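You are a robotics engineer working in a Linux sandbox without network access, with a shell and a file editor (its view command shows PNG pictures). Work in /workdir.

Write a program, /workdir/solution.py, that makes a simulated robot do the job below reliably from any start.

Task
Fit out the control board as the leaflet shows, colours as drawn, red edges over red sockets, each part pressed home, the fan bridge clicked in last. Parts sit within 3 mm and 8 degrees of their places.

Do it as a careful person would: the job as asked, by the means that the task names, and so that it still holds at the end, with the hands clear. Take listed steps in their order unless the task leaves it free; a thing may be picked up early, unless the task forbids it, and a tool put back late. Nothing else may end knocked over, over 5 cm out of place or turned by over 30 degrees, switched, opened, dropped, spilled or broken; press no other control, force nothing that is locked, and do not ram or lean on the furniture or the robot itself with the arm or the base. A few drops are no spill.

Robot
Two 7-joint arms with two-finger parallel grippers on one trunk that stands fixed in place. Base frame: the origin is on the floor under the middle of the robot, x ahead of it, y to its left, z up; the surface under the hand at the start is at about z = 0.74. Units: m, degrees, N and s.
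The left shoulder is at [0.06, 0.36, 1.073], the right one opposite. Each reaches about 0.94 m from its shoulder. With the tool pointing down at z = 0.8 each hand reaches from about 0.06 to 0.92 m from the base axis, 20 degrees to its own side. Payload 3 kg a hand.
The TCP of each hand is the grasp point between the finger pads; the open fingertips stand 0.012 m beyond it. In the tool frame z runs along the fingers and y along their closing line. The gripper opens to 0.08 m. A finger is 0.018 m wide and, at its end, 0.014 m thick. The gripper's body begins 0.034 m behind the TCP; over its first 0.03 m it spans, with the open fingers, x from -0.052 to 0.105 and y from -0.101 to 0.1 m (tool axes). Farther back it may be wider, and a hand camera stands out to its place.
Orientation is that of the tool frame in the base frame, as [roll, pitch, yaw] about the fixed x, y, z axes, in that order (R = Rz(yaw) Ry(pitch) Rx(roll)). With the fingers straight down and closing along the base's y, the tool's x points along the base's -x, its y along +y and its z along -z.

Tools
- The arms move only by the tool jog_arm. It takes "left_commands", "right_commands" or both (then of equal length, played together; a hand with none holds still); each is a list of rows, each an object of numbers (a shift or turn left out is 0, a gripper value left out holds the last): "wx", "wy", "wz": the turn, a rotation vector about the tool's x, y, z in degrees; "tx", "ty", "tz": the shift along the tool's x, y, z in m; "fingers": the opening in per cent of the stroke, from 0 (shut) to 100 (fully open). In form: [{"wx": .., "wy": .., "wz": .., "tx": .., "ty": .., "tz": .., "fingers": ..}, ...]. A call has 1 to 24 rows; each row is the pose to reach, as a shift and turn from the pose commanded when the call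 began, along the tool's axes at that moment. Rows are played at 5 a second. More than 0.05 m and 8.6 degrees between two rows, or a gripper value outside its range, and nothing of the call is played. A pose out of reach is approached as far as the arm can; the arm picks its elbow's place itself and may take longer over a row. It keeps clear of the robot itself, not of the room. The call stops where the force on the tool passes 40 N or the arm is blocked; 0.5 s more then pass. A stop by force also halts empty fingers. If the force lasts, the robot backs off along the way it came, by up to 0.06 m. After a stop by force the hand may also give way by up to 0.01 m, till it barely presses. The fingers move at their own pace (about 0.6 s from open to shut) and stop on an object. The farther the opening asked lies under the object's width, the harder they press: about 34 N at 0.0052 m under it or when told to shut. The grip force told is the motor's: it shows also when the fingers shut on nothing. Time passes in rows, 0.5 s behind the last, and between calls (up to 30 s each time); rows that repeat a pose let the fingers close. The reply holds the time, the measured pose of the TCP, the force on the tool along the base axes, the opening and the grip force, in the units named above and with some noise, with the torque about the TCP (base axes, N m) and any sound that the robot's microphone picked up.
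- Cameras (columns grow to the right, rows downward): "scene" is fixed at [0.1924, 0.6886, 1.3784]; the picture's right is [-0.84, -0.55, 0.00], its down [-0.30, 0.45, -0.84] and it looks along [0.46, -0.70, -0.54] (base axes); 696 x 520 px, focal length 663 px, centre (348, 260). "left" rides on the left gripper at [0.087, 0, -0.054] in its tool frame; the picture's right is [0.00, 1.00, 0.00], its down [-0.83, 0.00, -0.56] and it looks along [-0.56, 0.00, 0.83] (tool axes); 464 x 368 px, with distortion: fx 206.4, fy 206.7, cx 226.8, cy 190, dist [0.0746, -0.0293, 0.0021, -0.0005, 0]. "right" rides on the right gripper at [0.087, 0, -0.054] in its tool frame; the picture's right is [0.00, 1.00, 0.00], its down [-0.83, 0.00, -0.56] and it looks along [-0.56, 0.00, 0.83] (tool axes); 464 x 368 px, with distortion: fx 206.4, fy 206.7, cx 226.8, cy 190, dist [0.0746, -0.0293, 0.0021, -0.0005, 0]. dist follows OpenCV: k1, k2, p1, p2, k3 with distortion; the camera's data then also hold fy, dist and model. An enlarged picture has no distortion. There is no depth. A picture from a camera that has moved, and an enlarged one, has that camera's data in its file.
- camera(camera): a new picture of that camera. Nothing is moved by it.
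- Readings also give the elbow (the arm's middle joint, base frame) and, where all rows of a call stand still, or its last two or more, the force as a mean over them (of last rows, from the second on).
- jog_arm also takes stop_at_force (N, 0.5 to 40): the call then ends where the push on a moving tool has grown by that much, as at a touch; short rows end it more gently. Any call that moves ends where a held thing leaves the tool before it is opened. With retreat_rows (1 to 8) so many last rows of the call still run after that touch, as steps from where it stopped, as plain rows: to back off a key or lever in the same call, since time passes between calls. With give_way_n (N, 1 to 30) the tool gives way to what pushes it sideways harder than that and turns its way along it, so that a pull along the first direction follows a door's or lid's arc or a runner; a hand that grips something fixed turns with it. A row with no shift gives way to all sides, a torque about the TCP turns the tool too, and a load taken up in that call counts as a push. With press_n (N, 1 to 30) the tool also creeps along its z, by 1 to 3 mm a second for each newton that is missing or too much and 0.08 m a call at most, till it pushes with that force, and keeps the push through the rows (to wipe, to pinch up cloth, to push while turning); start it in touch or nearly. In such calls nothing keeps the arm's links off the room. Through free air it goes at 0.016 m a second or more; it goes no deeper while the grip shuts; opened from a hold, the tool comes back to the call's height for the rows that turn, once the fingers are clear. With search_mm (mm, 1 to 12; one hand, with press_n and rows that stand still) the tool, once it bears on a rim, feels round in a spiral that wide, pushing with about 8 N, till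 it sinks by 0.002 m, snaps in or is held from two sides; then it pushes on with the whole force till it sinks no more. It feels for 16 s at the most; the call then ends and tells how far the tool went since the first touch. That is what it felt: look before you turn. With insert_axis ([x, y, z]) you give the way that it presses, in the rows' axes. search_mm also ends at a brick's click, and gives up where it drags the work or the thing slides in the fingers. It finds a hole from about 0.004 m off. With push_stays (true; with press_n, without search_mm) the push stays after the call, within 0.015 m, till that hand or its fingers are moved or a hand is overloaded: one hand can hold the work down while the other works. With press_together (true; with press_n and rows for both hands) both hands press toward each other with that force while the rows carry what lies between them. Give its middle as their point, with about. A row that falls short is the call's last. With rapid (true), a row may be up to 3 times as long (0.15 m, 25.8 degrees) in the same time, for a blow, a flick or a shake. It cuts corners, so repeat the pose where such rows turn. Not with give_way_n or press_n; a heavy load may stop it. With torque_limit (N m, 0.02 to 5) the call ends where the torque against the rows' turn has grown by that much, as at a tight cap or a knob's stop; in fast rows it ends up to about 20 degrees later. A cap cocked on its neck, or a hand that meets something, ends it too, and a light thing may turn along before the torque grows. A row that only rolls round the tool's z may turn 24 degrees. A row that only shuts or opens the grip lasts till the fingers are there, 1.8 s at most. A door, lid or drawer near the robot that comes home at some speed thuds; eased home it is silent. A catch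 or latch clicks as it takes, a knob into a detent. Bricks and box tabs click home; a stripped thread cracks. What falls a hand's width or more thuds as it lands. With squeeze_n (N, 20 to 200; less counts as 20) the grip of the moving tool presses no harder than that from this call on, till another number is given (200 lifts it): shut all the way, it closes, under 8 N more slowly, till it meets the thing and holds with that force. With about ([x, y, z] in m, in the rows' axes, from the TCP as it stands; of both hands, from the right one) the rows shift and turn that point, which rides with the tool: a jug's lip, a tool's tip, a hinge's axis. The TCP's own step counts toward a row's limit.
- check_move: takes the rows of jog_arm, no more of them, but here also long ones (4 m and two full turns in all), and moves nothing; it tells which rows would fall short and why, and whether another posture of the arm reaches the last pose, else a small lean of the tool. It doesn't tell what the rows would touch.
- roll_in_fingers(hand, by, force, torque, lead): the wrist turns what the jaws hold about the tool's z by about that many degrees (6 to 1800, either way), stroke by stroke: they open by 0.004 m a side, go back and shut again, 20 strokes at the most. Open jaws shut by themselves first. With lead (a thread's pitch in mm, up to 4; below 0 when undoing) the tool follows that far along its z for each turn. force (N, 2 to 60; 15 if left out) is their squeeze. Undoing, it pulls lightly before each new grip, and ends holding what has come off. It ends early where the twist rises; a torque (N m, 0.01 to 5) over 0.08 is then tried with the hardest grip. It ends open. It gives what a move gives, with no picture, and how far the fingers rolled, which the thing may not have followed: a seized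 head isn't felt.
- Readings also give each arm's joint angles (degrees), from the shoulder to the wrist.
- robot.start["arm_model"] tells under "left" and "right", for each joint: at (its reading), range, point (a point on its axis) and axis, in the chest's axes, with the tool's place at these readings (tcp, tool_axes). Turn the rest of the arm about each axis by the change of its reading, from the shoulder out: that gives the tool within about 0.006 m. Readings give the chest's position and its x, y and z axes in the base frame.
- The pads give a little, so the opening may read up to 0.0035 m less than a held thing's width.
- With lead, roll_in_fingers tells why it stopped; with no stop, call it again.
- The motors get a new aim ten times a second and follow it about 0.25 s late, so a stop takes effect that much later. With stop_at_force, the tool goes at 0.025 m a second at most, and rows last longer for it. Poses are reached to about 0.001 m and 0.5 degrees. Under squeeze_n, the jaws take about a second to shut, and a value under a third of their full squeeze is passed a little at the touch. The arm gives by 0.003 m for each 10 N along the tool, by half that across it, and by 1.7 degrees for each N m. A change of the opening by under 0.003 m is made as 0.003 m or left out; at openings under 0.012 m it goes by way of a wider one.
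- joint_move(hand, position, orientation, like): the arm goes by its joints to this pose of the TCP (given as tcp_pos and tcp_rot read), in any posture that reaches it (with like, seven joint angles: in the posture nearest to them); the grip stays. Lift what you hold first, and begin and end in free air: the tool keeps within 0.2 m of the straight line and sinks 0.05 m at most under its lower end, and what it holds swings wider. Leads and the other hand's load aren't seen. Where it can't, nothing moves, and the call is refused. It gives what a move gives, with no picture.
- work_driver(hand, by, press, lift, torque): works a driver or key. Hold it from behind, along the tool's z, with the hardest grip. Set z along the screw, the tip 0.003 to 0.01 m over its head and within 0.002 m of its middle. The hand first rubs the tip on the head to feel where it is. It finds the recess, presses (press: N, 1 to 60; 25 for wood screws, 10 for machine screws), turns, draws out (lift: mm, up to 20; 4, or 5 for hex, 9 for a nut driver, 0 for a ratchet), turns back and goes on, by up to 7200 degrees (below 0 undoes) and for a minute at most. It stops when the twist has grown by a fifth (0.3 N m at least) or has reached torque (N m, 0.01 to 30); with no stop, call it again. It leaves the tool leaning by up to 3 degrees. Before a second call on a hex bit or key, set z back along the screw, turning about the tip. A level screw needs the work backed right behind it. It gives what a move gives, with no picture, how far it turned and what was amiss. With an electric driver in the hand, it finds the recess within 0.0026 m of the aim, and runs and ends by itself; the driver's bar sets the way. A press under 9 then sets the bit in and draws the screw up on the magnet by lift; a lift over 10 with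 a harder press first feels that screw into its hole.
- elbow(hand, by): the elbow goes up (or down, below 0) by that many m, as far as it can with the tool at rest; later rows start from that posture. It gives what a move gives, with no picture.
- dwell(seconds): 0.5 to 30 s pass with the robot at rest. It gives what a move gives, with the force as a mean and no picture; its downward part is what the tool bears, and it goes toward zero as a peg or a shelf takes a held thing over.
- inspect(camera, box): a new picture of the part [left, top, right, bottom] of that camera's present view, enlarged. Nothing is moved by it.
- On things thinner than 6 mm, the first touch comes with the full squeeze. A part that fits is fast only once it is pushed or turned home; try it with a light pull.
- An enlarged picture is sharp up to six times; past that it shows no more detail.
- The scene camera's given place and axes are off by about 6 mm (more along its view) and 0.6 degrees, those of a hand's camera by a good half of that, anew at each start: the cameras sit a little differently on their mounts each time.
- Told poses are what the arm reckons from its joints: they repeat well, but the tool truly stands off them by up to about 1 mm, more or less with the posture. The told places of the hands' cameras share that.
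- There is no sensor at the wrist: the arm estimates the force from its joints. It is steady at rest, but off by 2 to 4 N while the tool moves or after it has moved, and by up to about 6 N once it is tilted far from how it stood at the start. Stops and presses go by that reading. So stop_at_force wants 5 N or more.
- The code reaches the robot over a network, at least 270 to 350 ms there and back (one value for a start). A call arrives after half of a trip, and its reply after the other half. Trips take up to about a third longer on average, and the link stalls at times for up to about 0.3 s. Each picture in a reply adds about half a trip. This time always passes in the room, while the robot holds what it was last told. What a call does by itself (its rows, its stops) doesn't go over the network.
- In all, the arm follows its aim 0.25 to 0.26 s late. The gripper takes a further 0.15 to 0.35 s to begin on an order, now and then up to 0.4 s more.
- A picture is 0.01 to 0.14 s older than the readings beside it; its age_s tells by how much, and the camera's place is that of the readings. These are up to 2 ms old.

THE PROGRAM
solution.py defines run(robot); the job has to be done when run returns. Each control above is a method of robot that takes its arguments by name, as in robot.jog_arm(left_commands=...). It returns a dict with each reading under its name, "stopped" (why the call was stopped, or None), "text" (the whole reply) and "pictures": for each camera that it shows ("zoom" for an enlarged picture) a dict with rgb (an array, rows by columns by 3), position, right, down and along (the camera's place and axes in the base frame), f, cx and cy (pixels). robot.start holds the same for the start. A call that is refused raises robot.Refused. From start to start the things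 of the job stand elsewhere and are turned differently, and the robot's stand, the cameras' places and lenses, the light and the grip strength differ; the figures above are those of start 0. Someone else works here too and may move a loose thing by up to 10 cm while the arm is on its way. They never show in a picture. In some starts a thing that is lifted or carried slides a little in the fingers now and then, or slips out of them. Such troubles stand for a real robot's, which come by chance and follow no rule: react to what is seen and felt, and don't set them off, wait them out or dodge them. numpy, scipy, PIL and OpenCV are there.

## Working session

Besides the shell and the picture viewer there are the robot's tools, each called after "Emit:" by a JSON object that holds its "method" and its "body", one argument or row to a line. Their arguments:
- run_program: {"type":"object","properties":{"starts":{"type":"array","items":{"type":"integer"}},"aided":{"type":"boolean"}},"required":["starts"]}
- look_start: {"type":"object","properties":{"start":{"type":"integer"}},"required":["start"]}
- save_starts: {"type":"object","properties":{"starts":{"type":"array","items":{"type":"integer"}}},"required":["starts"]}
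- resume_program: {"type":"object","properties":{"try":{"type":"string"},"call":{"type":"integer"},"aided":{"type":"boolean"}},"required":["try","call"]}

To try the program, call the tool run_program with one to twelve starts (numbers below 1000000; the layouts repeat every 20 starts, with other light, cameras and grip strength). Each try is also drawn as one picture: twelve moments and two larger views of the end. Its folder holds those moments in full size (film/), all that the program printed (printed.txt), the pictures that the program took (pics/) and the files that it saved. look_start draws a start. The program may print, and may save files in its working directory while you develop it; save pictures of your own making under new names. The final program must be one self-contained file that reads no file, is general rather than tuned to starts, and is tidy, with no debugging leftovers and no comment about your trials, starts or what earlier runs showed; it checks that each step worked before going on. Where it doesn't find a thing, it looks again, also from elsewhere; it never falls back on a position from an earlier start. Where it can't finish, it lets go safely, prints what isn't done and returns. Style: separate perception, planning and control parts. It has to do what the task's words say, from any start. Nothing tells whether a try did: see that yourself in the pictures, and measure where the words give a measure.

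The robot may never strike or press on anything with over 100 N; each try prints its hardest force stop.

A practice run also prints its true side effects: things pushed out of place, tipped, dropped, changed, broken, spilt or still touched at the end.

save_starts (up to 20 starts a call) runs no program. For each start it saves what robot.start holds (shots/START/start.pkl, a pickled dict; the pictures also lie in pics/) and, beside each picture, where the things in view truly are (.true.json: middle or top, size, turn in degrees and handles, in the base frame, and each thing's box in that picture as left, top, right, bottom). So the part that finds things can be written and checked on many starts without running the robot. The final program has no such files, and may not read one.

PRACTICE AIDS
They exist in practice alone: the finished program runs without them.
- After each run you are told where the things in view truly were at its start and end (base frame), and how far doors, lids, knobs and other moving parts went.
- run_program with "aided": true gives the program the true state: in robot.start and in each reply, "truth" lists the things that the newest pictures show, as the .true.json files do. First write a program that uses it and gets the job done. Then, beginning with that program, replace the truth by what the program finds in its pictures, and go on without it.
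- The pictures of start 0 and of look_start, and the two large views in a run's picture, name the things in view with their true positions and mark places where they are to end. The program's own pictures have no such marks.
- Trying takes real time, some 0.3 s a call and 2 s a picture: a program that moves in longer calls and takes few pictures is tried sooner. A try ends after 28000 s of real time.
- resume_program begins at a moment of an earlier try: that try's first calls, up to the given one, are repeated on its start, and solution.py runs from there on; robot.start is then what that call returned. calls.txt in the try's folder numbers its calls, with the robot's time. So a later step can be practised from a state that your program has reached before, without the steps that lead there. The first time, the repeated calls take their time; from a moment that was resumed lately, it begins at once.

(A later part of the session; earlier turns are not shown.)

View /workdir/v/a.png

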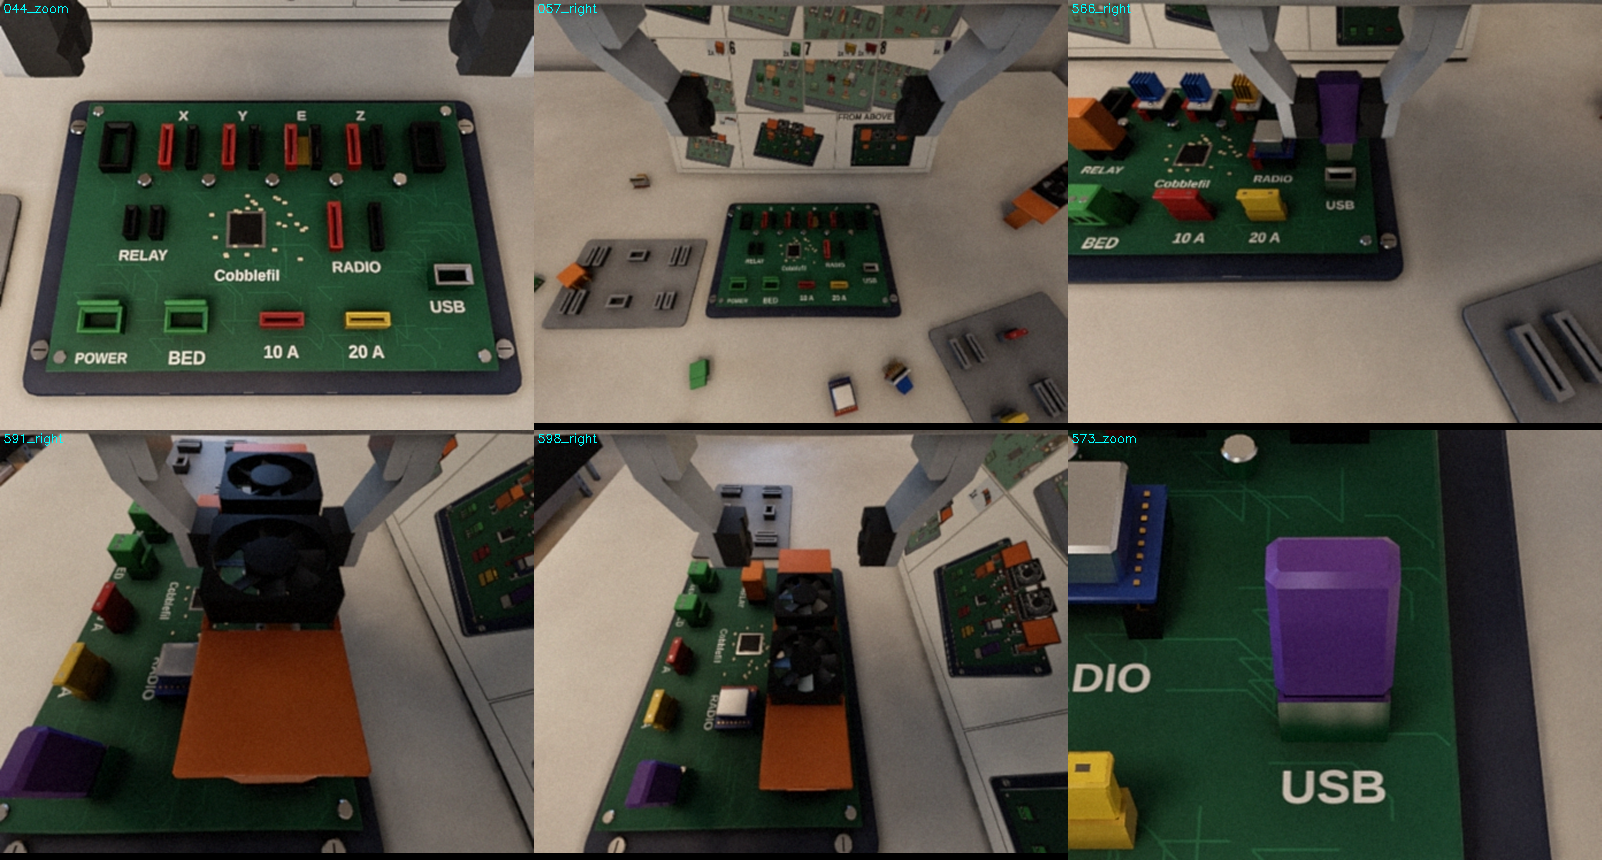

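```bash
cd /workdir
cat dev/lg.sh; cat src/44_plan.py
```

```text
#!/bin/bash
# lg.sh RUN from to : compact log
awk -v a=${2:-0} -v b=${3:-1e9} '($1+0>=a && $1+0<=b) || $1+0==0' /workdir/runs/$1/log.txt | sed -E "s/\"(left|right) joints allow[^\"]*\",? ?//; s/it sank and bears again.*one/sank/; s/blue stepper driver/blue/; s/gold stepper driver/gold/; s/tool went since the first touch/went/" | grep -v "} \[\] " | grep -v "shut " | cut -c1-${4:-200}


# ======================================================================================
# Planning: picks, hand-overs and routes
# ======================================================================================

HOVER = 0.07
ROCKING = 8
STRAIN_COST = 0.12
LEG = np.radians(90)
MEETING_PLACES = ((-0.19, 0.04, 0.07), (-0.19, 0, 0.07), (-0.19, 0.04, 0.09), (-0.18, 0, 0.09), (-0.18, 0, 0.11),
                  (-0.17, -0.04, 0.13), (-0.17, -0.07, 0.2), (-0.05, -0.1, 0.27))


@dataclass
class Stance:
    """A pose of a hand, with the postures there and at HOVER behind it."""
    hand: str
    tool: np.ndarray
    posture: np.ndarray
    hover: np.ndarray
    strain: float


@dataclass
class Meeting:
    """Where one hand shows a part and the other takes it from its top."""
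    giver: Stance
    taker: Stance
    top: Grip
    merit: float


@dataclass
class Pick:
    """How to take a part, with the stance of the other hand where that has to hold the holder down."""
    stance: Stance
    grip: Grip
    merit: float
    helper: Stance = None


@dataclass
class Push:
    stance: Stance
    shift: np.ndarray
    merit: float


def upright_worth(limit, cost):
    """Rates tool poses in a part's frame by how straight they come down on its top."""
    return lambda tools: np.where(lean_of(tools) < limit, -cost * lean_of(tools) / 15, -np.inf)


def from_above(tools):
    """Rates tool poses by how straight they come down on the table."""
    return np.where(lean_of(tools) < 58, -0.25 * (lean_of(tools) / 45) ** 2, -np.inf)


def rocked(frame, degrees):
    """A part's pose tipped about its pins."""
    return frame @ pose([0, 0, -5 * MM], turn("x", degrees)) @ pose([0, 0, 5 * MM])


def akin(posture, other):
    return np.abs(posture - other).max() < 0.25


def divided(postures, step, least):
    """The way on from the first of the postures, each leg cut into steps that turn no joint by more than this."""
    return [stop for a, b in zip(postures, postures[1:])
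            for stop in np.linspace(a, b, int(np.abs(b - a).max() / step) + least + 1)[1:]]


class Planner:
    def __init__(self, arms, scene):
        self.arms, self.scene = arms, scene
        self.failed, self.stuck = [], []
        self.rests = {hand: self.stances(hand, [pose([0.36, SIDE[hand] * 0.4, 1.03], DOWN)], [])[0].posture
                      for hand in HANDS}
        self.resting = {hand: self.limbs(hand, self.rests[hand]) for hand in HANDS}

    def stances(self, hand, tools, things):
        """For each pose, the easiest stance whose links keep clear of the things, or None.

        A pose near one at which something has failed counts as a hard one.
        """
        arm, tools = self.arms[hand], np.array(tools)
        angles, strains = arm.postures(tools)
        gaps = clearance(things, arm.spheres(angles.reshape(-1, 7)), arm.RADII).reshape(strains.shape)
        strains = np.where(gaps > 5 * MM, strains + 2 * ramp(gaps, 0.03, 0), np.inf)
        for failed in self.failed:
            strains[np.abs((tools - failed)[:, :3] * [1, 1, 1, 10]).max((1, 2)) < 0.3] += 5
        rows, best = np.arange(len(tools)), strains.argmin(1)
        hovers, reached = arm.solve(backed(tools, HOVER), angles[rows, best], 14, 0.1)
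        reached &= np.isfinite(strains[rows, best]) & (clearance(things, arm.spheres(hovers), arm.RADII) > 5 * MM)
        return [Stance(hand, tools[n], angles[n, best[n]], hovers[n], strains[n, best[n]]) if reached[n] else None
                for n in rows]

    def seats(self, kind, socket):
        frame = self.scene.socket(socket)
        return [frame, frame @ HALF_TURN] if kind.either_way else [frame]

    def seating(self, hand, kind, grip, socket):
        """The easiest stance that sets a part held like this into its socket, or None."""
        if lean_of(grip.tool) > 34 or abs(grip.tool[2, 1]) > 0.2 or np.linalg.norm(grip.tool[:2, 3]) > 0.02:
            return None
        things = self.scene.obstacles()
        tools = np.array([seat @ grip.tool for seat in self.seats(kind, socket)])
        tools = tools[gripper_clearance(things, tools, grip.width + 3 * MM) > 0.3 * MM]
        found = [stance for stance in self.stances(hand, tools, things) if stance] if len(tools) else []
        return min(found, key=lambda stance: stance.strain, default=None)

    def tops(self, kind, socket):
        """The grips straight from above with which a part can be seated."""
        def rate(tools):
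            off_centre = np.abs(((tools[:, :3, 3] - kind.shape.centre) * tools[:, :3, 0]).sum(1))
            return np.where(off_centre < 1.1 * MM, upright_worth(1, 0)(tools), -np.inf)
        found = clear_grips(square_grips(kind), rate, seen_from(self.scene.socket(socket), self.scene.obstacles()))
        return [grip for grip in found if grip.merit > found[0].merit - 0.5]

    def meeting(self, hand, grip, top):
        """The easiest place and orientation for passing a part to the other hand, or None."""
        giving, taking = grip.tool[:3, 2], top.tool[:3, 2]
        own = axes(giving + taking + 1e-3 * top.tool[:3, 0], giving - taking)
        across = axes(-UP, [0, -SIDE[hand], 0])
        turns = [turn("zx", (yaw, pitch)) @ across @ turn("z", roll) @ own.T for roll in range(0, 360, 30)
                 for yaw, pitch in ((0, 0), (25, 0), (-25, 0), (0, 20), (0, -20), (0, 35), (0, -35))]
        things, found = self.scene.obstacles(), []
        for x, y, height in MEETING_PLACES:
            place = apply(self.scene.board.frame, [x, y, height])
            frames = np.array([pose(place, rotation) for rotation in turns])
            for held, back in ((grip, 0), (grip, HOVER), (top, 0), (top, HOVER)):
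                frames = frames[gripper_clearance(things, backed(frames @ held.tool, back), STROKE, 0.03) > 0.018]
            if len(frames):
                pairs = zip(self.stances(hand, frames @ grip.tool, things),
                            self.stances(OTHER[hand], frames @ top.tool, things))
                found += [Meeting(giver, taker, top, -STRAIN_COST * (giver.strain + taker.strain) - 3 * height)
                          for giver, taker in pairs if giver and taker]
            if any(meeting.merit > -0.9 for meeting in found):
                break
        return max(found, key=lambda meeting: meeting.merit, default=None)

    def handover(self, hand, kind, grip, socket):
        """The best way to pass a part that is held like this on to the other hand, or None."""
        tops, found = self.tops(kind, socket), []
        if not tops:
            return None
        tools, widths = np.array([top.tool for top in tops]), np.array([top.width for top in tops])
        giver = gripper_at(grip.tool, grip.width)[:1] + gripper_at(grip.tool, grip.opening)
        gaps = np.minimum(finger_clearance(giver, tools, widths), gripper_clearance(giver, tools, opening_for(widths)))
        scores = np.array([top.merit for top in tops]) + comfort(gaps + 0.8 * MM)
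        for n in unlike(tops, scores):
            if found and scores[n] < max(merit for merit, _ in found) + 0.4:
                break
            seating = self.seating(OTHER[hand], kind, tops[n], socket)
            meeting = seating and self.meeting(hand, grip, tops[n])
            if meeting:
                found.append((scores[n] + meeting.merit - STRAIN_COST * seating.strain, meeting))
        return max(found, key=lambda pair: pair[0], default=(0, None))[1]

    def picks(self, part, grips):
        """The best of the grips that a hand can reach, the best first."""
        things, found = self.scene.obstacles(part), []
        grips = [grips[n] for n in unlike(grips)[:20]]
        for hand in HANDS if grips else ():
            stances = self.stances(hand, [part.frame @ grip.tool for grip in grips], things + self.resting[OTHER[hand]])
            found += [Pick(stance, grip, grip.merit - STRAIN_COST * stance.strain)
                      for stance, grip in zip(stances, grips) if stance]
        return sorted(found, key=lambda pick: -pick.merit)

    def direct_pick(self, part, socket):
        """The best pick after which the same hand can seat the part, or None."""
        things, found = self.scene.obstacles(part), []
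        for seat in self.seats(part.kind, socket):
            grips = clear_grips(square_grips(part.kind),
                                lambda tools: from_above(part.frame @ tools) + upright_worth(31, 0.15)(tools),
                                seen_from(part.frame, things) + seen_from(seat, things))
            for pick in self.picks(part, grips)[:6]:
                seating = self.seating(pick.stance.hand, part.kind, pick.grip, socket)
                if seating:
                    found.append(Pick(pick.stance, pick.grip, pick.merit - STRAIN_COST * seating.strain))
        return max(found, key=lambda pick: pick.merit, default=None)

    def passing_pick(self, part, socket):
        """The best pick after which the other hand can take the part over, or None."""
        around, grips = seen_from(part.frame, self.scene.obstacles(part)), []
        for top in self.tops(part.kind, socket):
            def rate(tools):
                apart = tools[:, :3, 2] @ top.tool[:3, 2] < 0.1
                return np.where(apart, top.merit - 1, -np.inf) + from_above(part.frame @ tools)
            taker = gripper_at(top.tool, top.width)[:1] + gripper_at(top.tool, top.opening)
            grips += clear_grips(square_grips(part.kind), rate, around + taker)
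        for pick in self.picks(part, grips)[:5]:
            if self.handover(pick.stance.hand, part.kind, pick.grip, socket):
                return pick
        return None

    def any_pick(self, part):
        """The best pick that merely lifts the part, or None."""
        around = seen_from(part.frame, self.scene.obstacles(part))
        grips = [grip for some in (square_grips(part.kind), rough_grips(part)) if some
                 for grip in clear_grips(some, lambda tools: from_above(part.frame @ tools), around)]
        return next(iter(self.picks(part, grips)), None)

    def stuck_in(self, part):
        """The holder that a part has been found to be stuck in, or None."""
        return self.scene.holder_of(part) if any(distance(part.middle, place) < 0.015 for place in self.stuck) else None

    def steadyings(self, part, holder):
        """Poses of the shut fingers just over a holder's plate or sockets, the best first.

        Each comes with the share of its push that keeps the holder from tipping when the part is pulled.
        """
        shape, pulled = holder.shape, apply(inverse(holder.frame), part.middle)
        spots = np.vstack([lattice((-72, 72), (-47, 47), 4, 12), shape.middle + shape.half * UP]) + 3 * MM * UP
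        shares = np.min([(shape.high + side * spots) / np.maximum(shape.high + side * pulled, MM) for side in (-1, 1)], 0)
        shares = shares[:, :2].min(1)
        spots, shares, tools = apply(holder.frame, spots[shares > 0.35]), shares[shares > 0.35], []
        for yaw, tilt in itertools.product(range(0, 360, 15), (0, 20, -20, -32, -42, -48)):
            rotation = turn("yz", (tilt, yaw)) @ DOWN
            tips = TIP_SKIN[0] @ rotation.T
            tools += [pose(spot, rotation) for spot in spots - tips[tips[:, 2] < tips[:, 2].min() + MM].mean(0)]
        tools, shares = np.array(tools), np.resize(shares, len(tools))
        clear = np.argsort(-shares)
        for back in (0, 0.015):
            clear = clear[gripper_clearance(self.scene.obstacles(), backed(tools[clear], back), 0) > 2 * MM]
        return tools[clear], shares[clear]

    def steadied_pick(self, part, holder):
        """The best pick for rocking a part out of its holder while the other hand holds that down, or None."""
        def rate(poses):
            return np.where(lean_of(part.frame @ poses) < 50, -np.abs(poses[:, 0, 1]), -np.inf)

        things, (tools, shares), found = self.scene.obstacles(), self.steadyings(part, holder), []
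        frames = [rocked(part.frame, degrees) for degrees in (0, -ROCKING, ROCKING)] + [shifted(part.frame, 0.012 * UP)]
        grips = clear_grips(square_grips(part.kind), rate, seen_from(part.frame, self.scene.obstacles(part)))
        grips = [grip for grip in grips if grip.merit > grips[0].merit - 0.3
                 and gripper_clearance(self.scene.obstacles(part), frames @ grip.tool, grip.width).min() > 0]
        for pick in self.picks(part, grips):
            stance, grip = pick.stance, pick.grip
            limbs = self.limbs(stance.hand, stance.posture, grip.width)
            swept = [thing for frame in frames for thing in gripper_at(frame @ grip.tool, grip.width)]
            clear = np.flatnonzero(pick.merit + 3 * shares > max([other.merit for other in found], default=-np.inf))
            for back, near in ((0, limbs), (0, swept), (0.02, limbs), (0.045, limbs), (HOVER, limbs)):
                clear = clear[gripper_clearance(near, backed(tools[clear], back), 0) > 3 * MM]
            helpers = self.stances(OTHER[stance.hand], tools[clear[:60]], things + limbs) if len(clear) else []
            found += [Pick(stance, grip, pick.merit + 3 * shares[n] - STRAIN_COST * helper.strain, helper)
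                      for n, helper in zip(clear, helpers) if helper]
        return max(found, key=lambda pick: pick.merit, default=None)

    def pick(self, part, socket):
        """A pick that leads on to the socket if there is a good one, else one to move the part to a better place."""
        holder = self.stuck_in(part)
        found = holder and self.steadied_pick(part, holder)
        if found:
            return found
        for plan, worth in ((self.direct_pick, 0.3), (self.passing_pick, 0), (lambda *_: self.any_pick(part), -1.3)):
            if found is None or found.merit < worth + 0.5:
                pick = plan(part, socket)
                if pick and (found is None or pick.merit + worth > found.merit):
                    found = Pick(pick.stance, pick.grip, pick.merit + worth)
        return found

    def room_at(self, spots, without=None):
        """What places are worth for picking from: the room round them, less a cost toward the table's front edge."""
        room = clearance(self.scene.things(without), spots[:, None], enough=0.06)
        room = np.minimum(room, clearance([self.scene.leaflet], spots[:, None], enough=0.15) / 2)
        forward = self.scene.board.frame[0, 3] - spots[:, 0]
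        return room - 0.1 * np.maximum(forward, 0) - np.maximum(forward - 0.125, 0)

    def free_spots(self, near):
        """Places well on the table with room all round, the best first."""
        spots = apply(self.scene.board.frame, lattice((-400, 400), (-120, 70), 10, 20))
        return spots[best_of_each(spots / 0.06, self.room_at(spots) - 0.03 * np.linalg.norm(spots - near, axis=1))]

    def slides(self, part):
        """Level shifts that take a part to more room and meet nothing on the way, the best first."""
        skin, lengths = apply(part.frame, part.shape.skin(4 * MM)) + 1.5 * MM * UP, np.arange(0, 0.2, 0.005)
        shifts = []
        for way in turn("z", np.arange(0, 360, 10)[:, None])[:, :, 0]:
            gaps = clearance(self.scene.things(part), skin + lengths[:, None, None] * way, enough=MM)
            shifts += [length * way for length in lengths[np.logical_and.accumulate(gaps > gaps[0] - 1.5 * MM)][3:]]
        shifts = np.reshape(shifts, (-1, 3))
        worth = self.room_at(part.middle + shifts, part) - 0.1 * np.linalg.norm(shifts, axis=1)
        return shifts[best_of_each(np.column_stack([4 * unit(shifts), shifts / 0.06]), worth)]

    def pusher(self, part, shift):
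        """The stance from which the shut fingers can slide a part by this much, or None."""
        things, skin, way = self.scene.obstacles(part), apply(part.frame, part.shape.skin(2 * MM)), unit(shift)
        low, high, tools, flaws = skin[:, 2].min(), skin[:, 2].max(), [], []
        for roll, tilt, lean in itertools.product(range(0, 360, 90), (0, -25, 25), (0, -20, 20)):
            rotation = axes(way, -UP) @ turn("yx", (tilt, lean)) @ turn("z", roll)
            tips = FINGER_SKIN[0] @ rotation.T
            lowest = tips[:, 2].min()
            for height, aside in itertools.product(np.array([2, 5, 9]) * MM, np.array([0, -5, 5]) * MM):
                if low + height < high - 2.5 * MM:
                    front = (tips[tips[:, 2] - lowest < high - low - height + 2 * MM] @ way).max()
                    place = part.middle + aside * np.cross(UP, way) + way * (((skin - part.middle) @ way).min() - 3 * MM - front)
                    tools.append(pose([*place[:2], low + height - lowest], rotation))
                    flaws.append(lean_of(tools[-1]) / 30 + 120 * height + 80 * abs(aside))
        tools, clear = np.reshape(tools, (-1, 4, 4)), np.argsort(flaws)
        path = [(backed(tools, back), things + [part]) for back in (0, 0.01, 0.025)]
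        for poses, around in path + [(pose(way * gone) @ tools, things) for gone in np.arange(distance(shift, 0) + 4 * MM, 0, -0.01)]:
            clear = clear[gripper_clearance(around, poses[clear], 0) > 1.2 * MM]
        found, clear = [], clear[:12]
        for hand in HANDS if len(clear) else ():
            starts, ends = (self.stances(hand, poses[clear], things + self.resting[OTHER[hand]]) for poses in (tools, pose(shift) @ tools))
            found += [(flaws[n] + 0.3 * (start.strain + end.strain), start) for n, start, end in zip(clear, starts, ends) if start and end]
        return min(found, key=lambda pair: pair[0], default=(0, None))[1]

    def push(self, part, socket):
        """The best way to slide a part to where it can be picked up, or None."""
        found, index = [], self.scene.loose.index(part)
        for shift in () if self.stuck_in(part) else self.slides(part):
            stance = self.pusher(part, shift)
            if stance:
                self.scene.loose[index] = part_at(part.kind, shifted(part.frame, shift))
                pick = self.pick(self.scene.loose[index], socket)
                self.scene.loose[index] = part
                worth = (min(pick.merit, 0) if pick else -4) - 3 * distance(shift, 0) - STRAIN_COST * stance.strain
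                found.append(Push(stance, shift + 3 * MM * unit(shift), worth - 1.7))
                if worth > -0.5 - 0.1 * len(found) or len(found) == 12:
                    break
        return max(found, key=lambda push: push.merit, default=None)

    def lay_downs(self, hand, load, near):
        """Stances that lay a held part on a free spot, all unlike each other; those that leave it upright come first."""
        kind, grip = load.kind, load.grip
        things, spots = self.scene.obstacles(), self.free_spots(near)[:24]
        along, closing = grip.tool[:3, 2], grip.tool[:3, 1]
        downs = [(share, unit(way + share * (along - way))) for way in kind.shape.ways_down() for share in (0, 0.25, 0.6, 1)
                 if way @ along > -0.3]
        downs.sort(key=lambda pair: angle_between(pair[1], along) + 150 * pair[0] - 45 * (pair[1][2] < -0.99)
                   + 60 * abs(pair[1] @ closing))
        for _, down in downs:
            level = DOWN @ axes(closing, down).T
            rest = pose([*-(level @ kind.shape.centre)[:2], -(kind.shape.corners @ level.T)[:, 2].min()], level)
            frames = np.array([pose([*spot[:2], TABLE], turn("z", yaw)) @ rest for spot in spots for yaw in (0, 90, 180, 270)])
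            gaps = np.minimum(gripper_clearance(things, frames @ grip.tool, grip.opening + 6 * MM),
                              clearance(self.scene.things(), apply(frames, kind.shape.skin(6 * MM)), 15 * MM))
            clear = np.flatnonzero(gaps > 0.8 * MM)
            stances = self.stances(hand, frames[clear] @ grip.tool, things) if len(clear) else []
            worth = np.array([-stance.strain - 0.03 * n if stance else -np.inf for n, stance in zip(clear, stances)])
            aside = (frames[clear, 1, 3] - self.scene.board.frame[1, 3]) / 0.2
            yield from (stances[n] for n in best_of_each(np.column_stack([aside, clear % 4]), worth))

    def putting_down(self, hand, load, near, socket):
        """The stance that lays a held part where it is best picked up for its socket, or None."""
        found = []
        for stance in itertools.islice(self.lay_downs(hand, load, near), 14):
            pick = self.pick(part_at(load.kind, stance.tool @ inverse(load.grip.tool)), socket)
            found.append(((pick.merit if pick else -3) - STRAIN_COST * stance.strain, stance))
            if found[-1][0] > -0.2 - 0.03 * len(found):
                break
        return max(found, key=lambda pair: pair[0], default=(0, None))[1]

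    def viewpoints(self, hand, point, ways):
        """Postures whose camera has a free sight of a point, with their yaws; ways are (yaw, tilt, distance)."""
        things = self.scene.obstacles()
        cameras = np.array([pose(point, turn("yz", (tilt, yaw)) @ DOWN @ MOUNT[:3, :3]) @ pose([0, 0, -away])
                            for yaw, tilt, away in ways])
        tools = cameras @ inverse(MOUNT)
        sight = point + unit(cameras[:, None, :3, 3] - point) * np.arange(0.03, 0.15, 0.006)[:, None]
        free = (gripper_clearance(things, tools, STROKE, 0.03) > 0.02) & (clearance(things, sight) > 2 * MM)
        return [(stance.posture, way[0]) for stance, way, clear in zip(self.stances(hand, tools, things), ways, free)
                if stance and clear]

    def limbs(self, hand, posture, opening=STROKE):
        """An arm as things to keep clear of."""
        arm = self.arms[hand]
        links = [np.r_[middle, [0.85 * radius] * 3, 0, NONE] for middle, radius in zip(arm.spheres(posture)[0], arm.RADII)]
        return [Thing(Shape(links), np.eye(4))] + gripper_at(arm.forward(posture)[0][0], opening)

    def gaps(self, hand, postures, opening, load, things):
        """For each posture, how far the arm, its gripper and its load are from the things."""
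        arm = self.arms[hand]
        tools = arm.forward(postures)[0]
        gaps = np.minimum(gripper_clearance(things, tools, opening, 0.03), clearance(things, arm.spheres(postures), arm.RADII))
        if load is None:
            return gaps
        return np.minimum(gaps, clearance(things, apply(tools @ inverse(load.grip.tool), load.kind.shape.skin(8 * MM))))

    def level_ways(self, hand, start, goal, heights, nearest, pivots):
        """Lists of stops that take the tool along a straight line, raised to a height and kept between two values of x.

        The tool turns at the pivot: at the line's start (0), at its end (1) or all along it (None).
        """
        arm, seeds, lines = self.arms[hand], [], []
        ends, middle = arm.forward([start, goal])[0][:, :3, 3], self.scene.board.frame[0, 3] if self.scene.board else 0.6
        turns, steps = int(np.abs(goal - start).max() / (0.8 * LEG)) + 1, int(distance(*ends) / 0.18) + 1
        for height, farthest, pivot in itertools.product(heights, (1, 0, -0.05, -0.1), pivots):
            turned = gone = np.linspace(0, 1, max(turns, steps) + 1)
            if pivot is not None:
                n = np.arange(turns + steps + 1)
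                turned, gone = np.clip([(n - pivot * steps) / turns, (n - (1 - pivot) * turns) / steps], 0, 1)
            seeds.append(start + np.outer(turned, goal - start))
            lines.append(np.clip(ends[0] + np.outer(gone, ends[1] - ends[0]),
                                 [middle + nearest, -1, TABLE + height], [middle + farthest, 1, 2]))
        tools = arm.forward(np.concatenate(seeds))[0]
        tools[:, :3, 3] = np.concatenate(lines)
        solved = arm.solve(tools, np.concatenate(seeds), 20, 0.1)
        for line, postures, reached in zip(lines, *(np.split(some, np.cumsum(list(map(len, lines)))) for some in solved)):
            reached[[0, -1]] &= np.linalg.norm(line[[0, -1]] - ends, axis=1) > 0.01
            yield list(postures[reached])

    def hazard(self, hand, postures):
        """What a way puts at stake: a load that falls goes far from high up, and may be lost near the table's edge."""
        places = self.arms[hand].forward(postures)[0][:, :3, 3]
        places, lengths = (places[1:] + places[:-1]) / 2, 0.85 + np.abs(np.diff(postures, axis=0)).max(1)
        edge = ramp(self.scene.board.frame[0, 3] - places[:, 0], 0.04, 0.16)
        return lengths @ ((places[:, 2] - TABLE) ** 1.5 * (1 + 3 * edge + list(map(self.scene.on_board, places))))

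    def ways(self, hand, start, goal, load):
        """Lists of stops between two postures, in the order in which they are worth trying."""
        if load:
            ways = self.level_ways(hand, start, goal, (0.05, 0.065, 0.08, 0.095, 0.11, 0.13, 0.15), -0.1, (None, 0, 1))
            yield from sorted(ways, key=lambda stops: self.hazard(hand, [start] + stops + [goal]))
        else:
            yield []
        yield from self.level_ways(hand, start, goal, (0.2, 0.28, 0.36), -0.1 if load else -1, (None,))
        yield [self.rests[hand]]

    def route(self, hand, start, goal, opening, load, others, barred):
        """Postures that lead from start to goal well clear of everything and by none of the barred legs, or None."""
        arm, things = self.arms[hand], self.scene.obstacles() + others
        ends, places = self.gaps(hand, np.array([start, goal]), opening, load, things), arm.forward([start, goal])[0][:, :3, 3]

        def is_barred(a, b):
            return any(akin(b, end) and (akin(a, begin) or not akin(b, goal)) for begin, end in barred)

        def is_clear(path):
            allowed = ends - 3 * MM + 0.12 * np.linalg.norm(arm.forward(path)[0][:, None, :3, 3] - places, axis=2)
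            return (self.gaps(hand, path, opening, load, things) >= np.minimum(allowed.min(1), 0.022)).all()

        for way in self.ways(hand, start, goal, load):
            stops = divided([start] + way + [goal], LEG, 1)
            path = np.array([start] + divided([start] + way + [goal], 0.07, 5))
            if not any(map(is_barred, [start] + stops, stops)) and is_clear(path[3::7]) and is_clear(path):
                return stops
        return None
```

```bash
cd /workdir; cat src/42_room.py; cat src/30_scene.py
```

```text
# ======================================================================================
# Planning: room to move
# ======================================================================================

def clearance(things, points, radii=0.0, enough=0.03):
    """For each row of spheres, the least distance to any of the things, up to enough."""
    radii = np.broadcast_to(radii, points.shape[1])
    least = np.full(len(points), enough)
    if len(points) == 0:
        return least
    low, high = points.min(0) - radii[:, None] - enough, points.max(0) + radii[:, None] + enough
    for thing in things:
        corners = apply(thing.frame, thing.shape.corners)
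        some = np.flatnonzero(((high > corners.min(0)) & (low < corners.max(0))).all(1))
        if len(some):
            local = apply(inverse(thing.frame), points[:, some])
            outside = np.maximum(np.abs(local - thing.shape.centre) - (thing.shape.high - thing.shape.centre), 0)
            rows, columns = np.nonzero(np.linalg.norm(outside, axis=2) - radii[some] < least[:, None])
            np.minimum.at(least, rows, thing.shape.gap(local[rows, columns]) - radii[some][columns])
    return least


def finger_skin(boxes, spacing):
    """Points on the shut fingers, and the way that each moves as they open."""
    points = [Shape([piece]).skin(spacing) for piece in boxes]
    sides = np.repeat(np.sign(boxes[:, 1]), [len(some) for some in points])
    return np.concatenate(points), np.outer(sides, [0, 0.5, 0])


PALM_SKIN = PALM.skin(13 * MM)
FINGER_SKIN, TIP_SKIN = finger_skin(fingers(0).boxes, 4.5 * MM), finger_skin(fingers(0).boxes[::3], 6.2 * MM)


def finger_clearance(things, tools, openings, skin=FINGER_SKIN, enough=5 * MM):
    return clearance(things, apply(tools, skin[0] + skin[1] * np.reshape(openings, (-1, 1, 1))), 0, enough)


def gripper_clearance(things, tools, openings, enough=5 * MM):
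    """For each pose of a gripper, its distance from the things; the palm is kept farther off than the fingers."""
    return np.minimum(finger_clearance(things, tools, openings, enough=enough),
                      clearance(things, apply(tools, PALM_SKIN), 3 * MM, enough))


def comfort(gap):
    """The worth of a gap: nothing is lost where it is wide, and all where it is too tight."""
    return np.where(gap < 1.2 * MM, -np.inf, -0.8 * ramp(gap, 4.5 * MM, 1.2 * MM) ** 2)


# ======================================================================================
# Planning: grips
# ======================================================================================

@dataclass(eq=False)
class Grip:
    """The tool's pose in the frame of a part, the width between the pads there, and how good the hold is."""
    tool: np.ndarray
    width: float
    merit: float = 0.0

    @property
    def opening(self):
        return float(opening_for(self.width))


def opening_for(width):
    return np.maximum(width + 7 * MM, 14 * MM)


def on_pad(x, z):
    return (np.abs(x) < 7.6 * MM) & (z > -4 * MM) & (z < 11 * MM)


def grips_across(kind, hold, axis):
    """All ways to close the fingers square on two faces of one box of a part."""
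    middle, half = hold[:3], hold[3:6]
    ticks = [[0] if k == axis else np.arange(-h + 0.4 * MM, h, 0.8 * MM) for k, h in enumerate(half)]
    face = np.stack(np.meshgrid(*ticks), -1).reshape(-1, 3)
    skin = kind.shape.skin(1.5 * MM) - middle
    wider = skin[np.abs(skin[:, axis]) > half[axis] + 0.7 * MM]
    places = np.stack(np.meshgrid(np.arange(-12, 13, 2), [0], np.arange(-26, 11, 1.5)), -1).reshape(-1, 3) * MM
    closing = np.eye(3)[axis]
    for degrees in range(0, 360, 15):
        rotation = axes(closing, np.roll(closing, 1)) @ turn("y", degrees)
        area = 0.64 * on_pad(*((face @ rotation)[:, k] - places[:, k, None] for k in (0, 2))).sum(1)
        x, z = ((wider @ rotation)[:, k] - places[:, k, None] for k in (0, 2))
        in_the_way = ((np.abs(x) < 10.8 * MM) & (z < FINGERTIP + 2 * MM)).any(1)
        too_deep = (skin @ rotation)[:, 2].min() - places[:, 2] < -28 * MM
        for n in np.flatnonzero((area > 8) & ~in_the_way & ~too_deep):
            tool = pose(middle + rotation @ places[n], rotation)
            off_centre = abs((tool[:3, 3] - kind.shape.centre) @ rotation[:, 0])
            yield tool, 2 * half[axis], np.sqrt(min(area[n], 120) / 120) - 12 * off_centre


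@functools.cache
def square_grips(kind):
    """Tool poses, widths and merits of all grips that lie flat on a part."""
    found = [grip for hold in kind.holds for axis in range(3) if 2 * hold[3 + axis] < STROKE - 12 * MM
             for grip in grips_across(kind, hold, axis)]
    return tuple(map(np.array, zip(*found)))


def rough_grips(part):
    """The same for grips from about above that need not lie flat; none bears on a pin or a blade."""
    solid = Shape(part.shape.boxes[part.shape.half.min(1) > 0.5 * MM])
    skin, found = part.shape.skin(part.shape.radius / 12), []
    firm, skin = solid.gap(skin) < 0.1 * MM, skin - part.shape.centre
    for yaw, tilt, lean in itertools.product(range(0, 180, 10), (0, -15, 15, -30, 30), (0, -8, 8, -16, 16, -24, 24)):
        rotation = part.frame[:3, :3].T @ turn("z", yaw) @ DOWN @ turn("yx", (tilt, lean))
        askew = np.degrees(np.arccos(min(np.abs(rotation[:, 1]).max(), 1)))
        x, y, z = (skin @ rotation).T
        for aside, back in itertools.product(np.array([0, -3, 3]) * MM, np.arange(2, 16, 3) * MM) if askew < 36 else ():
            between = (np.abs(x - aside) < 9.5 * MM) & (z + back < FINGERTIP + MM)
            touched = on_pad(x - aside, z + back) & firm
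            if touched.sum() < 20:
                continue
            low, high = y[between].min(), y[between].max()
            missed = max(y[touched].min() - low, high - y[touched].max())
            if missed < 2 * MM and high - low < STROKE - 12 * MM:
                tool = pose(part.shape.centre + rotation @ [aside, (low + high) / 2, -back], rotation)
                flaws = (askew / 30) ** 2 + 40 * (back + abs(aside)) + 200 * missed
                found.append((tool, high - low, 0.6 - flaws))
    return tuple(map(np.array, zip(*found)))


def best_of_each(keys, scores):
    """The numbers of the best among those with like keys, the best first."""
    order = np.argsort(-scores)[:np.isfinite(scores).sum()]
    if len(order) == 0:
        return order
    return order[np.sort(np.unique(np.rint(keys[order]).astype(int), axis=0, return_index=True)[1])]


def turn_keys(tools):
    return 20 * np.reshape(tools[:, :3, :3], (len(tools), 9))


def lean_of(tools):
    """How far tools point away from straight down, in degrees."""
    return np.degrees(np.arccos(np.clip(-tools[..., 2, 2], -1, 1)))


def seen_from(frame, things):
    return [Thing(thing.shape, inverse(frame) @ thing.frame) for thing in things]


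def clear_grips(grips, rate, things):
    """The best grips of each orientation and depth that keep clear of things given in the part's frame.

    rate(tools) gives what each pose is worth besides its hold and its room.
    """
    tools, widths, merits = grips
    merits = merits + rate(tools)
    tools, widths, merits = (values[np.isfinite(merits)] for values in (tools, widths, merits))
    depths = (tools[:, :3, 3] * tools[:, :3, 2]).sum(1)
    chosen = best_of_each(np.column_stack([turn_keys(tools), depths / (2.2 * MM), widths / (4 * MM)]),
                          merits + comfort(finger_clearance(things, tools, opening_for(widths), TIP_SKIN)))
    tools = np.concatenate([tools[chosen], tools[chosen] @ HALF_TURN])
    widths, merits = np.tile(widths[chosen], 2), np.tile(merits[chosen], 2)
    merits = merits + comfort(np.minimum(finger_clearance(things, tools, widths),
                                         gripper_clearance(things, tools, opening_for(widths))))
    return [Grip(tools[n], widths[n], merits[n]) for n in np.argsort(-merits) if np.isfinite(merits[n])]


def unlike(grips, scores=None):
    """The best grip of each orientation, the best first."""
    scores = np.array([grip.merit for grip in grips] if scores is None else scores)
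    return best_of_each(turn_keys(np.reshape([grip.tool for grip in grips], (-1, 4, 4))), scores)


# ======================================================================================
# Perception: what is known of the table
# ======================================================================================

@dataclass(eq=False)
class Thing:
    shape: Shape
    frame: np.ndarray
    kind: Kind = None

    @property
    def middle(self):
        return apply(self.frame, self.shape.centre)


def part_at(kind, frame):
    return Thing(kind.shape, frame, kind)


def gripper_at(tool, opening):
    return [Thing(fingers(opening), tool), Thing(PALM, tool)]


@dataclass
class Scene:
    board: Thing = None
    leaflet: Thing = None
    holders: list = field(default_factory=list)
    loose: list = field(default_factory=list)
    seated: list = field(default_factory=list)

    def things(self, without=None):
        known = [self.board, self.leaflet] + self.holders + self.loose + self.seated
        return [thing for thing in known if thing is not None and thing is not without]

    def obstacles(self, without=None):
        if self.board is None:
            return [Thing(TABLE_TOP, pose([0, 0, TABLE]))]
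        return [Thing(shape, pose([*self.board.frame[:2, 3], TABLE])) for shape in (TABLE_TOP, WALLS)] + [
            Thing(CAPACITORS, self.board.frame)] + self.things(without)

    def socket(self, number):
        """The frame of a part that sits in this socket."""
        name, x, y = BOARD_SOCKETS[number]
        return self.board.frame @ pose(np.array([x, y, PCB_TOP + SOCKET_HEIGHT[name]]) * MM)

    def on_table(self, point):
        x, y = (point - self.board.frame[:3, 3])[:2]
        return -0.24 < x < 0.36 and -0.56 < y < 0.53

    def on_board(self, point):
        return bool((np.abs(apply(inverse(self.board.frame), point)[:2]) < [0.1, 0.07]).all())

    def holder_of(self, part):
        """The holder that a part touches, or None."""
        skin = apply(part.frame, part.shape.skin(2 * MM))
        return next((holder for holder in self.holders
                     if holder.shape.gap(apply(inverse(holder.frame), skin)).min() < MM), None)
```

```bash
cd /workdir; grep -n "fuse" runs/035_start112/log.txt | cut -c1-170 | head -70
```

```text
10: 137.4   identify o006_id red fuse [243. -54.  15.] T err [ 0.5 -0.8 -0.8] tilt 0/0
12: 163.4   identify o008_id yellow fuse [ 191. -110.   16.] T err [-0.5 -1.5 -0.4] tilt 0/0
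393:2692.8 PICK yellow fuse right w5.2 lean0 own0 m1.12 at [-0.   0.  17.8] close [ 0. -1.  0.]
399:2719.8 DROP yellow fuse
402:2723.3 PRINT Trouble: the yellow fuse slipped out of the fingers.
405:2785.9   identify o166_id yellow fuse [-16. -35.  21.] T err [ 0.6 -1.3  0.6] tilt 90/91
407:2785.9 PUSH yellow fuse left [ 3. 18.  0.] lean32 m-3.14
409:2829.4   identify o168_id yellow fuse [-16. -36.  21.] T err [ 0.1 -0.3  0.5] tilt 90/90
410:2829.4 PUSH yellow fuse right [ 3. 18.  0.] lean32 m-3.15
412:2870.9   identify o170_id yellow fuse [-16. -35.  21.] T err [-0.2 -0.6  0.5] tilt 90/90
413:2870.9 PUSH yellow fuse left [ 3. 18.  0.] lean25 m-2.96
415:2912.4   identify o172_id yellow fuse [-16. -25.  21.] T err [ 0.2 -0.9  0.7] tilt 90/90
416:2912.4 PICK yellow fuse right w19.2 lean0 own90 m-1.07 at [ 0.  11.  -3.2] close [-1.  0.  0.]
434:2996.6 PICK red fuse right w5.2 lean0 own0 m1.12 at [-0.   0.  17.8] close [ 0. -1.  0.]
440:3025.6 DROP red fuse
443:3028.9 PRINT Trouble: the red fuse slipped out of the fingers.
445:3088.0   identify o184_id red fuse [  3. -31.  20.] T err [-0.2 -1.6  0.5] tilt 90/90
447:3088.0 PICK red fuse right w19.2 lean0 own90 m-1.35 at [  0.  -12.5   4.8] close [-1.  0.  0.]
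453:3138.5   identify o187_id red fuse [147.  13.   3.] T err [ 0.4 -1.9  0.7] tilt 90/91
454:3138.5 PICK red fuse right w19.2 lean1 own90 m-1.22 at [ 0.  12.5  4.8] close [-1.  0.  0.]
460:3190.2   identify o190_id red fuse [404.  68.   3.] T err [-0.9 -1.7  0.8] tilt 90/91
461:3190.2 PICK red fuse right w19.2 lean1 own90 m-1.29 at [  0.  -12.5   4.8] close [-1.  0.  0.]
469:3232.4   identify o193_id red fuse [400.  70.   3.] T err [-0.8 -1.9  0.8] tilt 90/91
470:3232.4 PICK red fuse right w19.2 lean15 own76 m-1.68 at [ -0.1 -13.6   6.5] close [-1.    0.01  0.01]
476:3276.7   identify o196_id red fuse [403. -82.   3.] T err [ 0.  -1.8  0.7] tilt 90/90
477:3276.7 PICK red fuse right w19.2 lean0 own90 m-1.26 at [  0.  -12.5   4.8] close [1. 0. 0.]
483:3313.4   identify o199_id red fuse [399. -82.   3.] T err [ 0.  -1.   0.8] tilt 90/91
484:3313.4 PICK red fuse right w19.2 lean14 own105 m-1.68 at [ 0.  13.1  7.4] close [1. 0. 0.]
490:3360.2   identify o202_id red fuse [402. -10.   3.] T err [-0.  -1.2  0.9] tilt 90/91
491:3360.2 PICK red fuse right w19.2 lean1 own90 m-1.32 at [  0.  -12.5   4.8] close [1. 0. 0.]
497:3411.2   identify o205_id red fuse [149.  71.   3.] T err [ 0.  -1.   0.7] tilt 90/91
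498:3411.2 PICK red fuse right w19.2 lean1 own90 m-1.19 at [ 0.  12.5  4.8] close [1. 0. 0.]
504:3458.7   identify o208_id red fuse [ 109. -121.    3.] T err [-0.6 -2.   0.7] tilt 90/90
505:3458.7 PICK red fuse left w19.2 lean0 own90 m-1.18 at [ 0.  12.5  4.8] close [-1.  0.  0.]
511:3506.6   identify o211_id red fuse [-320. -102.    3.] T err [ 0.8 -1.6  0.7] tilt 90/90
512:3506.6 PICK red fuse left w19.2 lean0 own90 m-1.28 at [  0.  -12.5   4.8] close [-1.  0.  0.]
518:3553.7   identify o214_id red fuse [-397.  -82.    3.] T err [ 0.3 -1.4  0.7] tilt 90/91
519:3553.7 PICK red fuse left w19.2 lean1 own90 m-1.16 at [ 0.  12.5  4.8] close [-1.  0.  0.]
525:3597.9   identify o217_id red fuse [-400.  -83.    3.] T err [ 0.9 -1.7  0.8] tilt 90/91
526:3597.9 PICK red fuse left w19.2 lean1 own90 m-1.18 at [ 0.  12.5  4.8] close [1. 0. 0.]
532:3641.9   identify o220_id red fuse [-399.   70.    3.] T err [-0.1 -1.6  0.7] tilt 90/90
533:3641.9 PICK red fuse left w19.2 lean0 own90 m-1.28 at [  0.  -12.5   4.8] close [1. 0. 0.]
539:3688.6   identify o223_id red fuse [-398.   -6.    3.] T err [ 0.3 -0.9  0.8] tilt 90/91
540:3688.6 PICK red fuse left w19.2 lean1 own90 m-1.17 at [ 0.  12.5  4.8] close [1. 0. 0.]
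546:3734.8   identify o226_id red fuse [-399.   69.    3.] T err [ 0.1 -1.4  0.7] tilt 90/91
547:3734.8 PICK red fuse left w19.2 lean1 own90 m-1.26 at [  0.  -12.5   4.8] close [1. 0. 0.]
553:3785.3   identify o229_id red fuse [-398.   -5.    3.] T err [ 0.3 -1.3  0.7] tilt 90/91
554:3785.3 PICK red fuse left w19.2 lean1 own90 m-1.14 at [ 0.  12.5  4.8] close [1. 0. 0.]
562:3837.8   identify o232_id red fuse [-300. -101.    3.] T err [-0.  -0.8  0.8] tilt 90/91
563:3837.8 PICK red fuse left w19.2 lean1 own90 m-1.31 at [  0.  -12.5   4.8] close [1. 0. 0.]
569:3881.6   identify o235_id red fuse [-243. -100.    3.] T err [ 0.5 -1.2  0.7] tilt 90/90
570:3881.6 PICK red fuse left w19.2 lean0 own90 m-1.16 at [ 0.  12.5  4.8] close [1. 0. 0.]
576:3928.9   identify o238_id red fuse [-245. -102.    3.] T err [ 0.  -1.3  0.8] tilt 90/91
577:3928.9 PICK red fuse right w19.2 lean1 own90 m-1.20 at [ 0.  12.5  4.8] close [-1.  0.  0.]
585:3979.7   identify o241_id red fuse [ -67. -119.    3.] T err [ 0.9 -0.6  0.6] tilt 90/90
586:3979.7 PICK red fuse left w19.2 lean0 own90 m-1.17 at [ 0.  12.5  4.8] close [1. 0. 0.]
592:4026.5   identify o244_id red fuse [-185. -103.    3.] T err [ 0.5 -0.6  0.8] tilt 90/91
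593:4026.5 PICK red fuse right w19.2 lean1 own90 m-1.31 at [  0.  -12.5   4.8] close [1. 0. 0.]
601:4075.8   identify o247_id red fuse [  -9. -118.    3.] T err [ 0.6 -0.9  0.7] tilt 90/90
602:4075.8 PICK red fuse right w19.2 lean0 own90 m-1.17 at [ 0.  12.5  4.8] close [1. 0. 0.]
607:4095.5 PRINT Stopped: the red fuse could not be fitted
611:4124.1   identify o250_id red fuse [401.  -4.   3.] T err [ 0.3 -1.2  0.7] tilt 90/90
612:4128.6 PRINT Not fitted: red fuse, firmware stick, fan bridge
```

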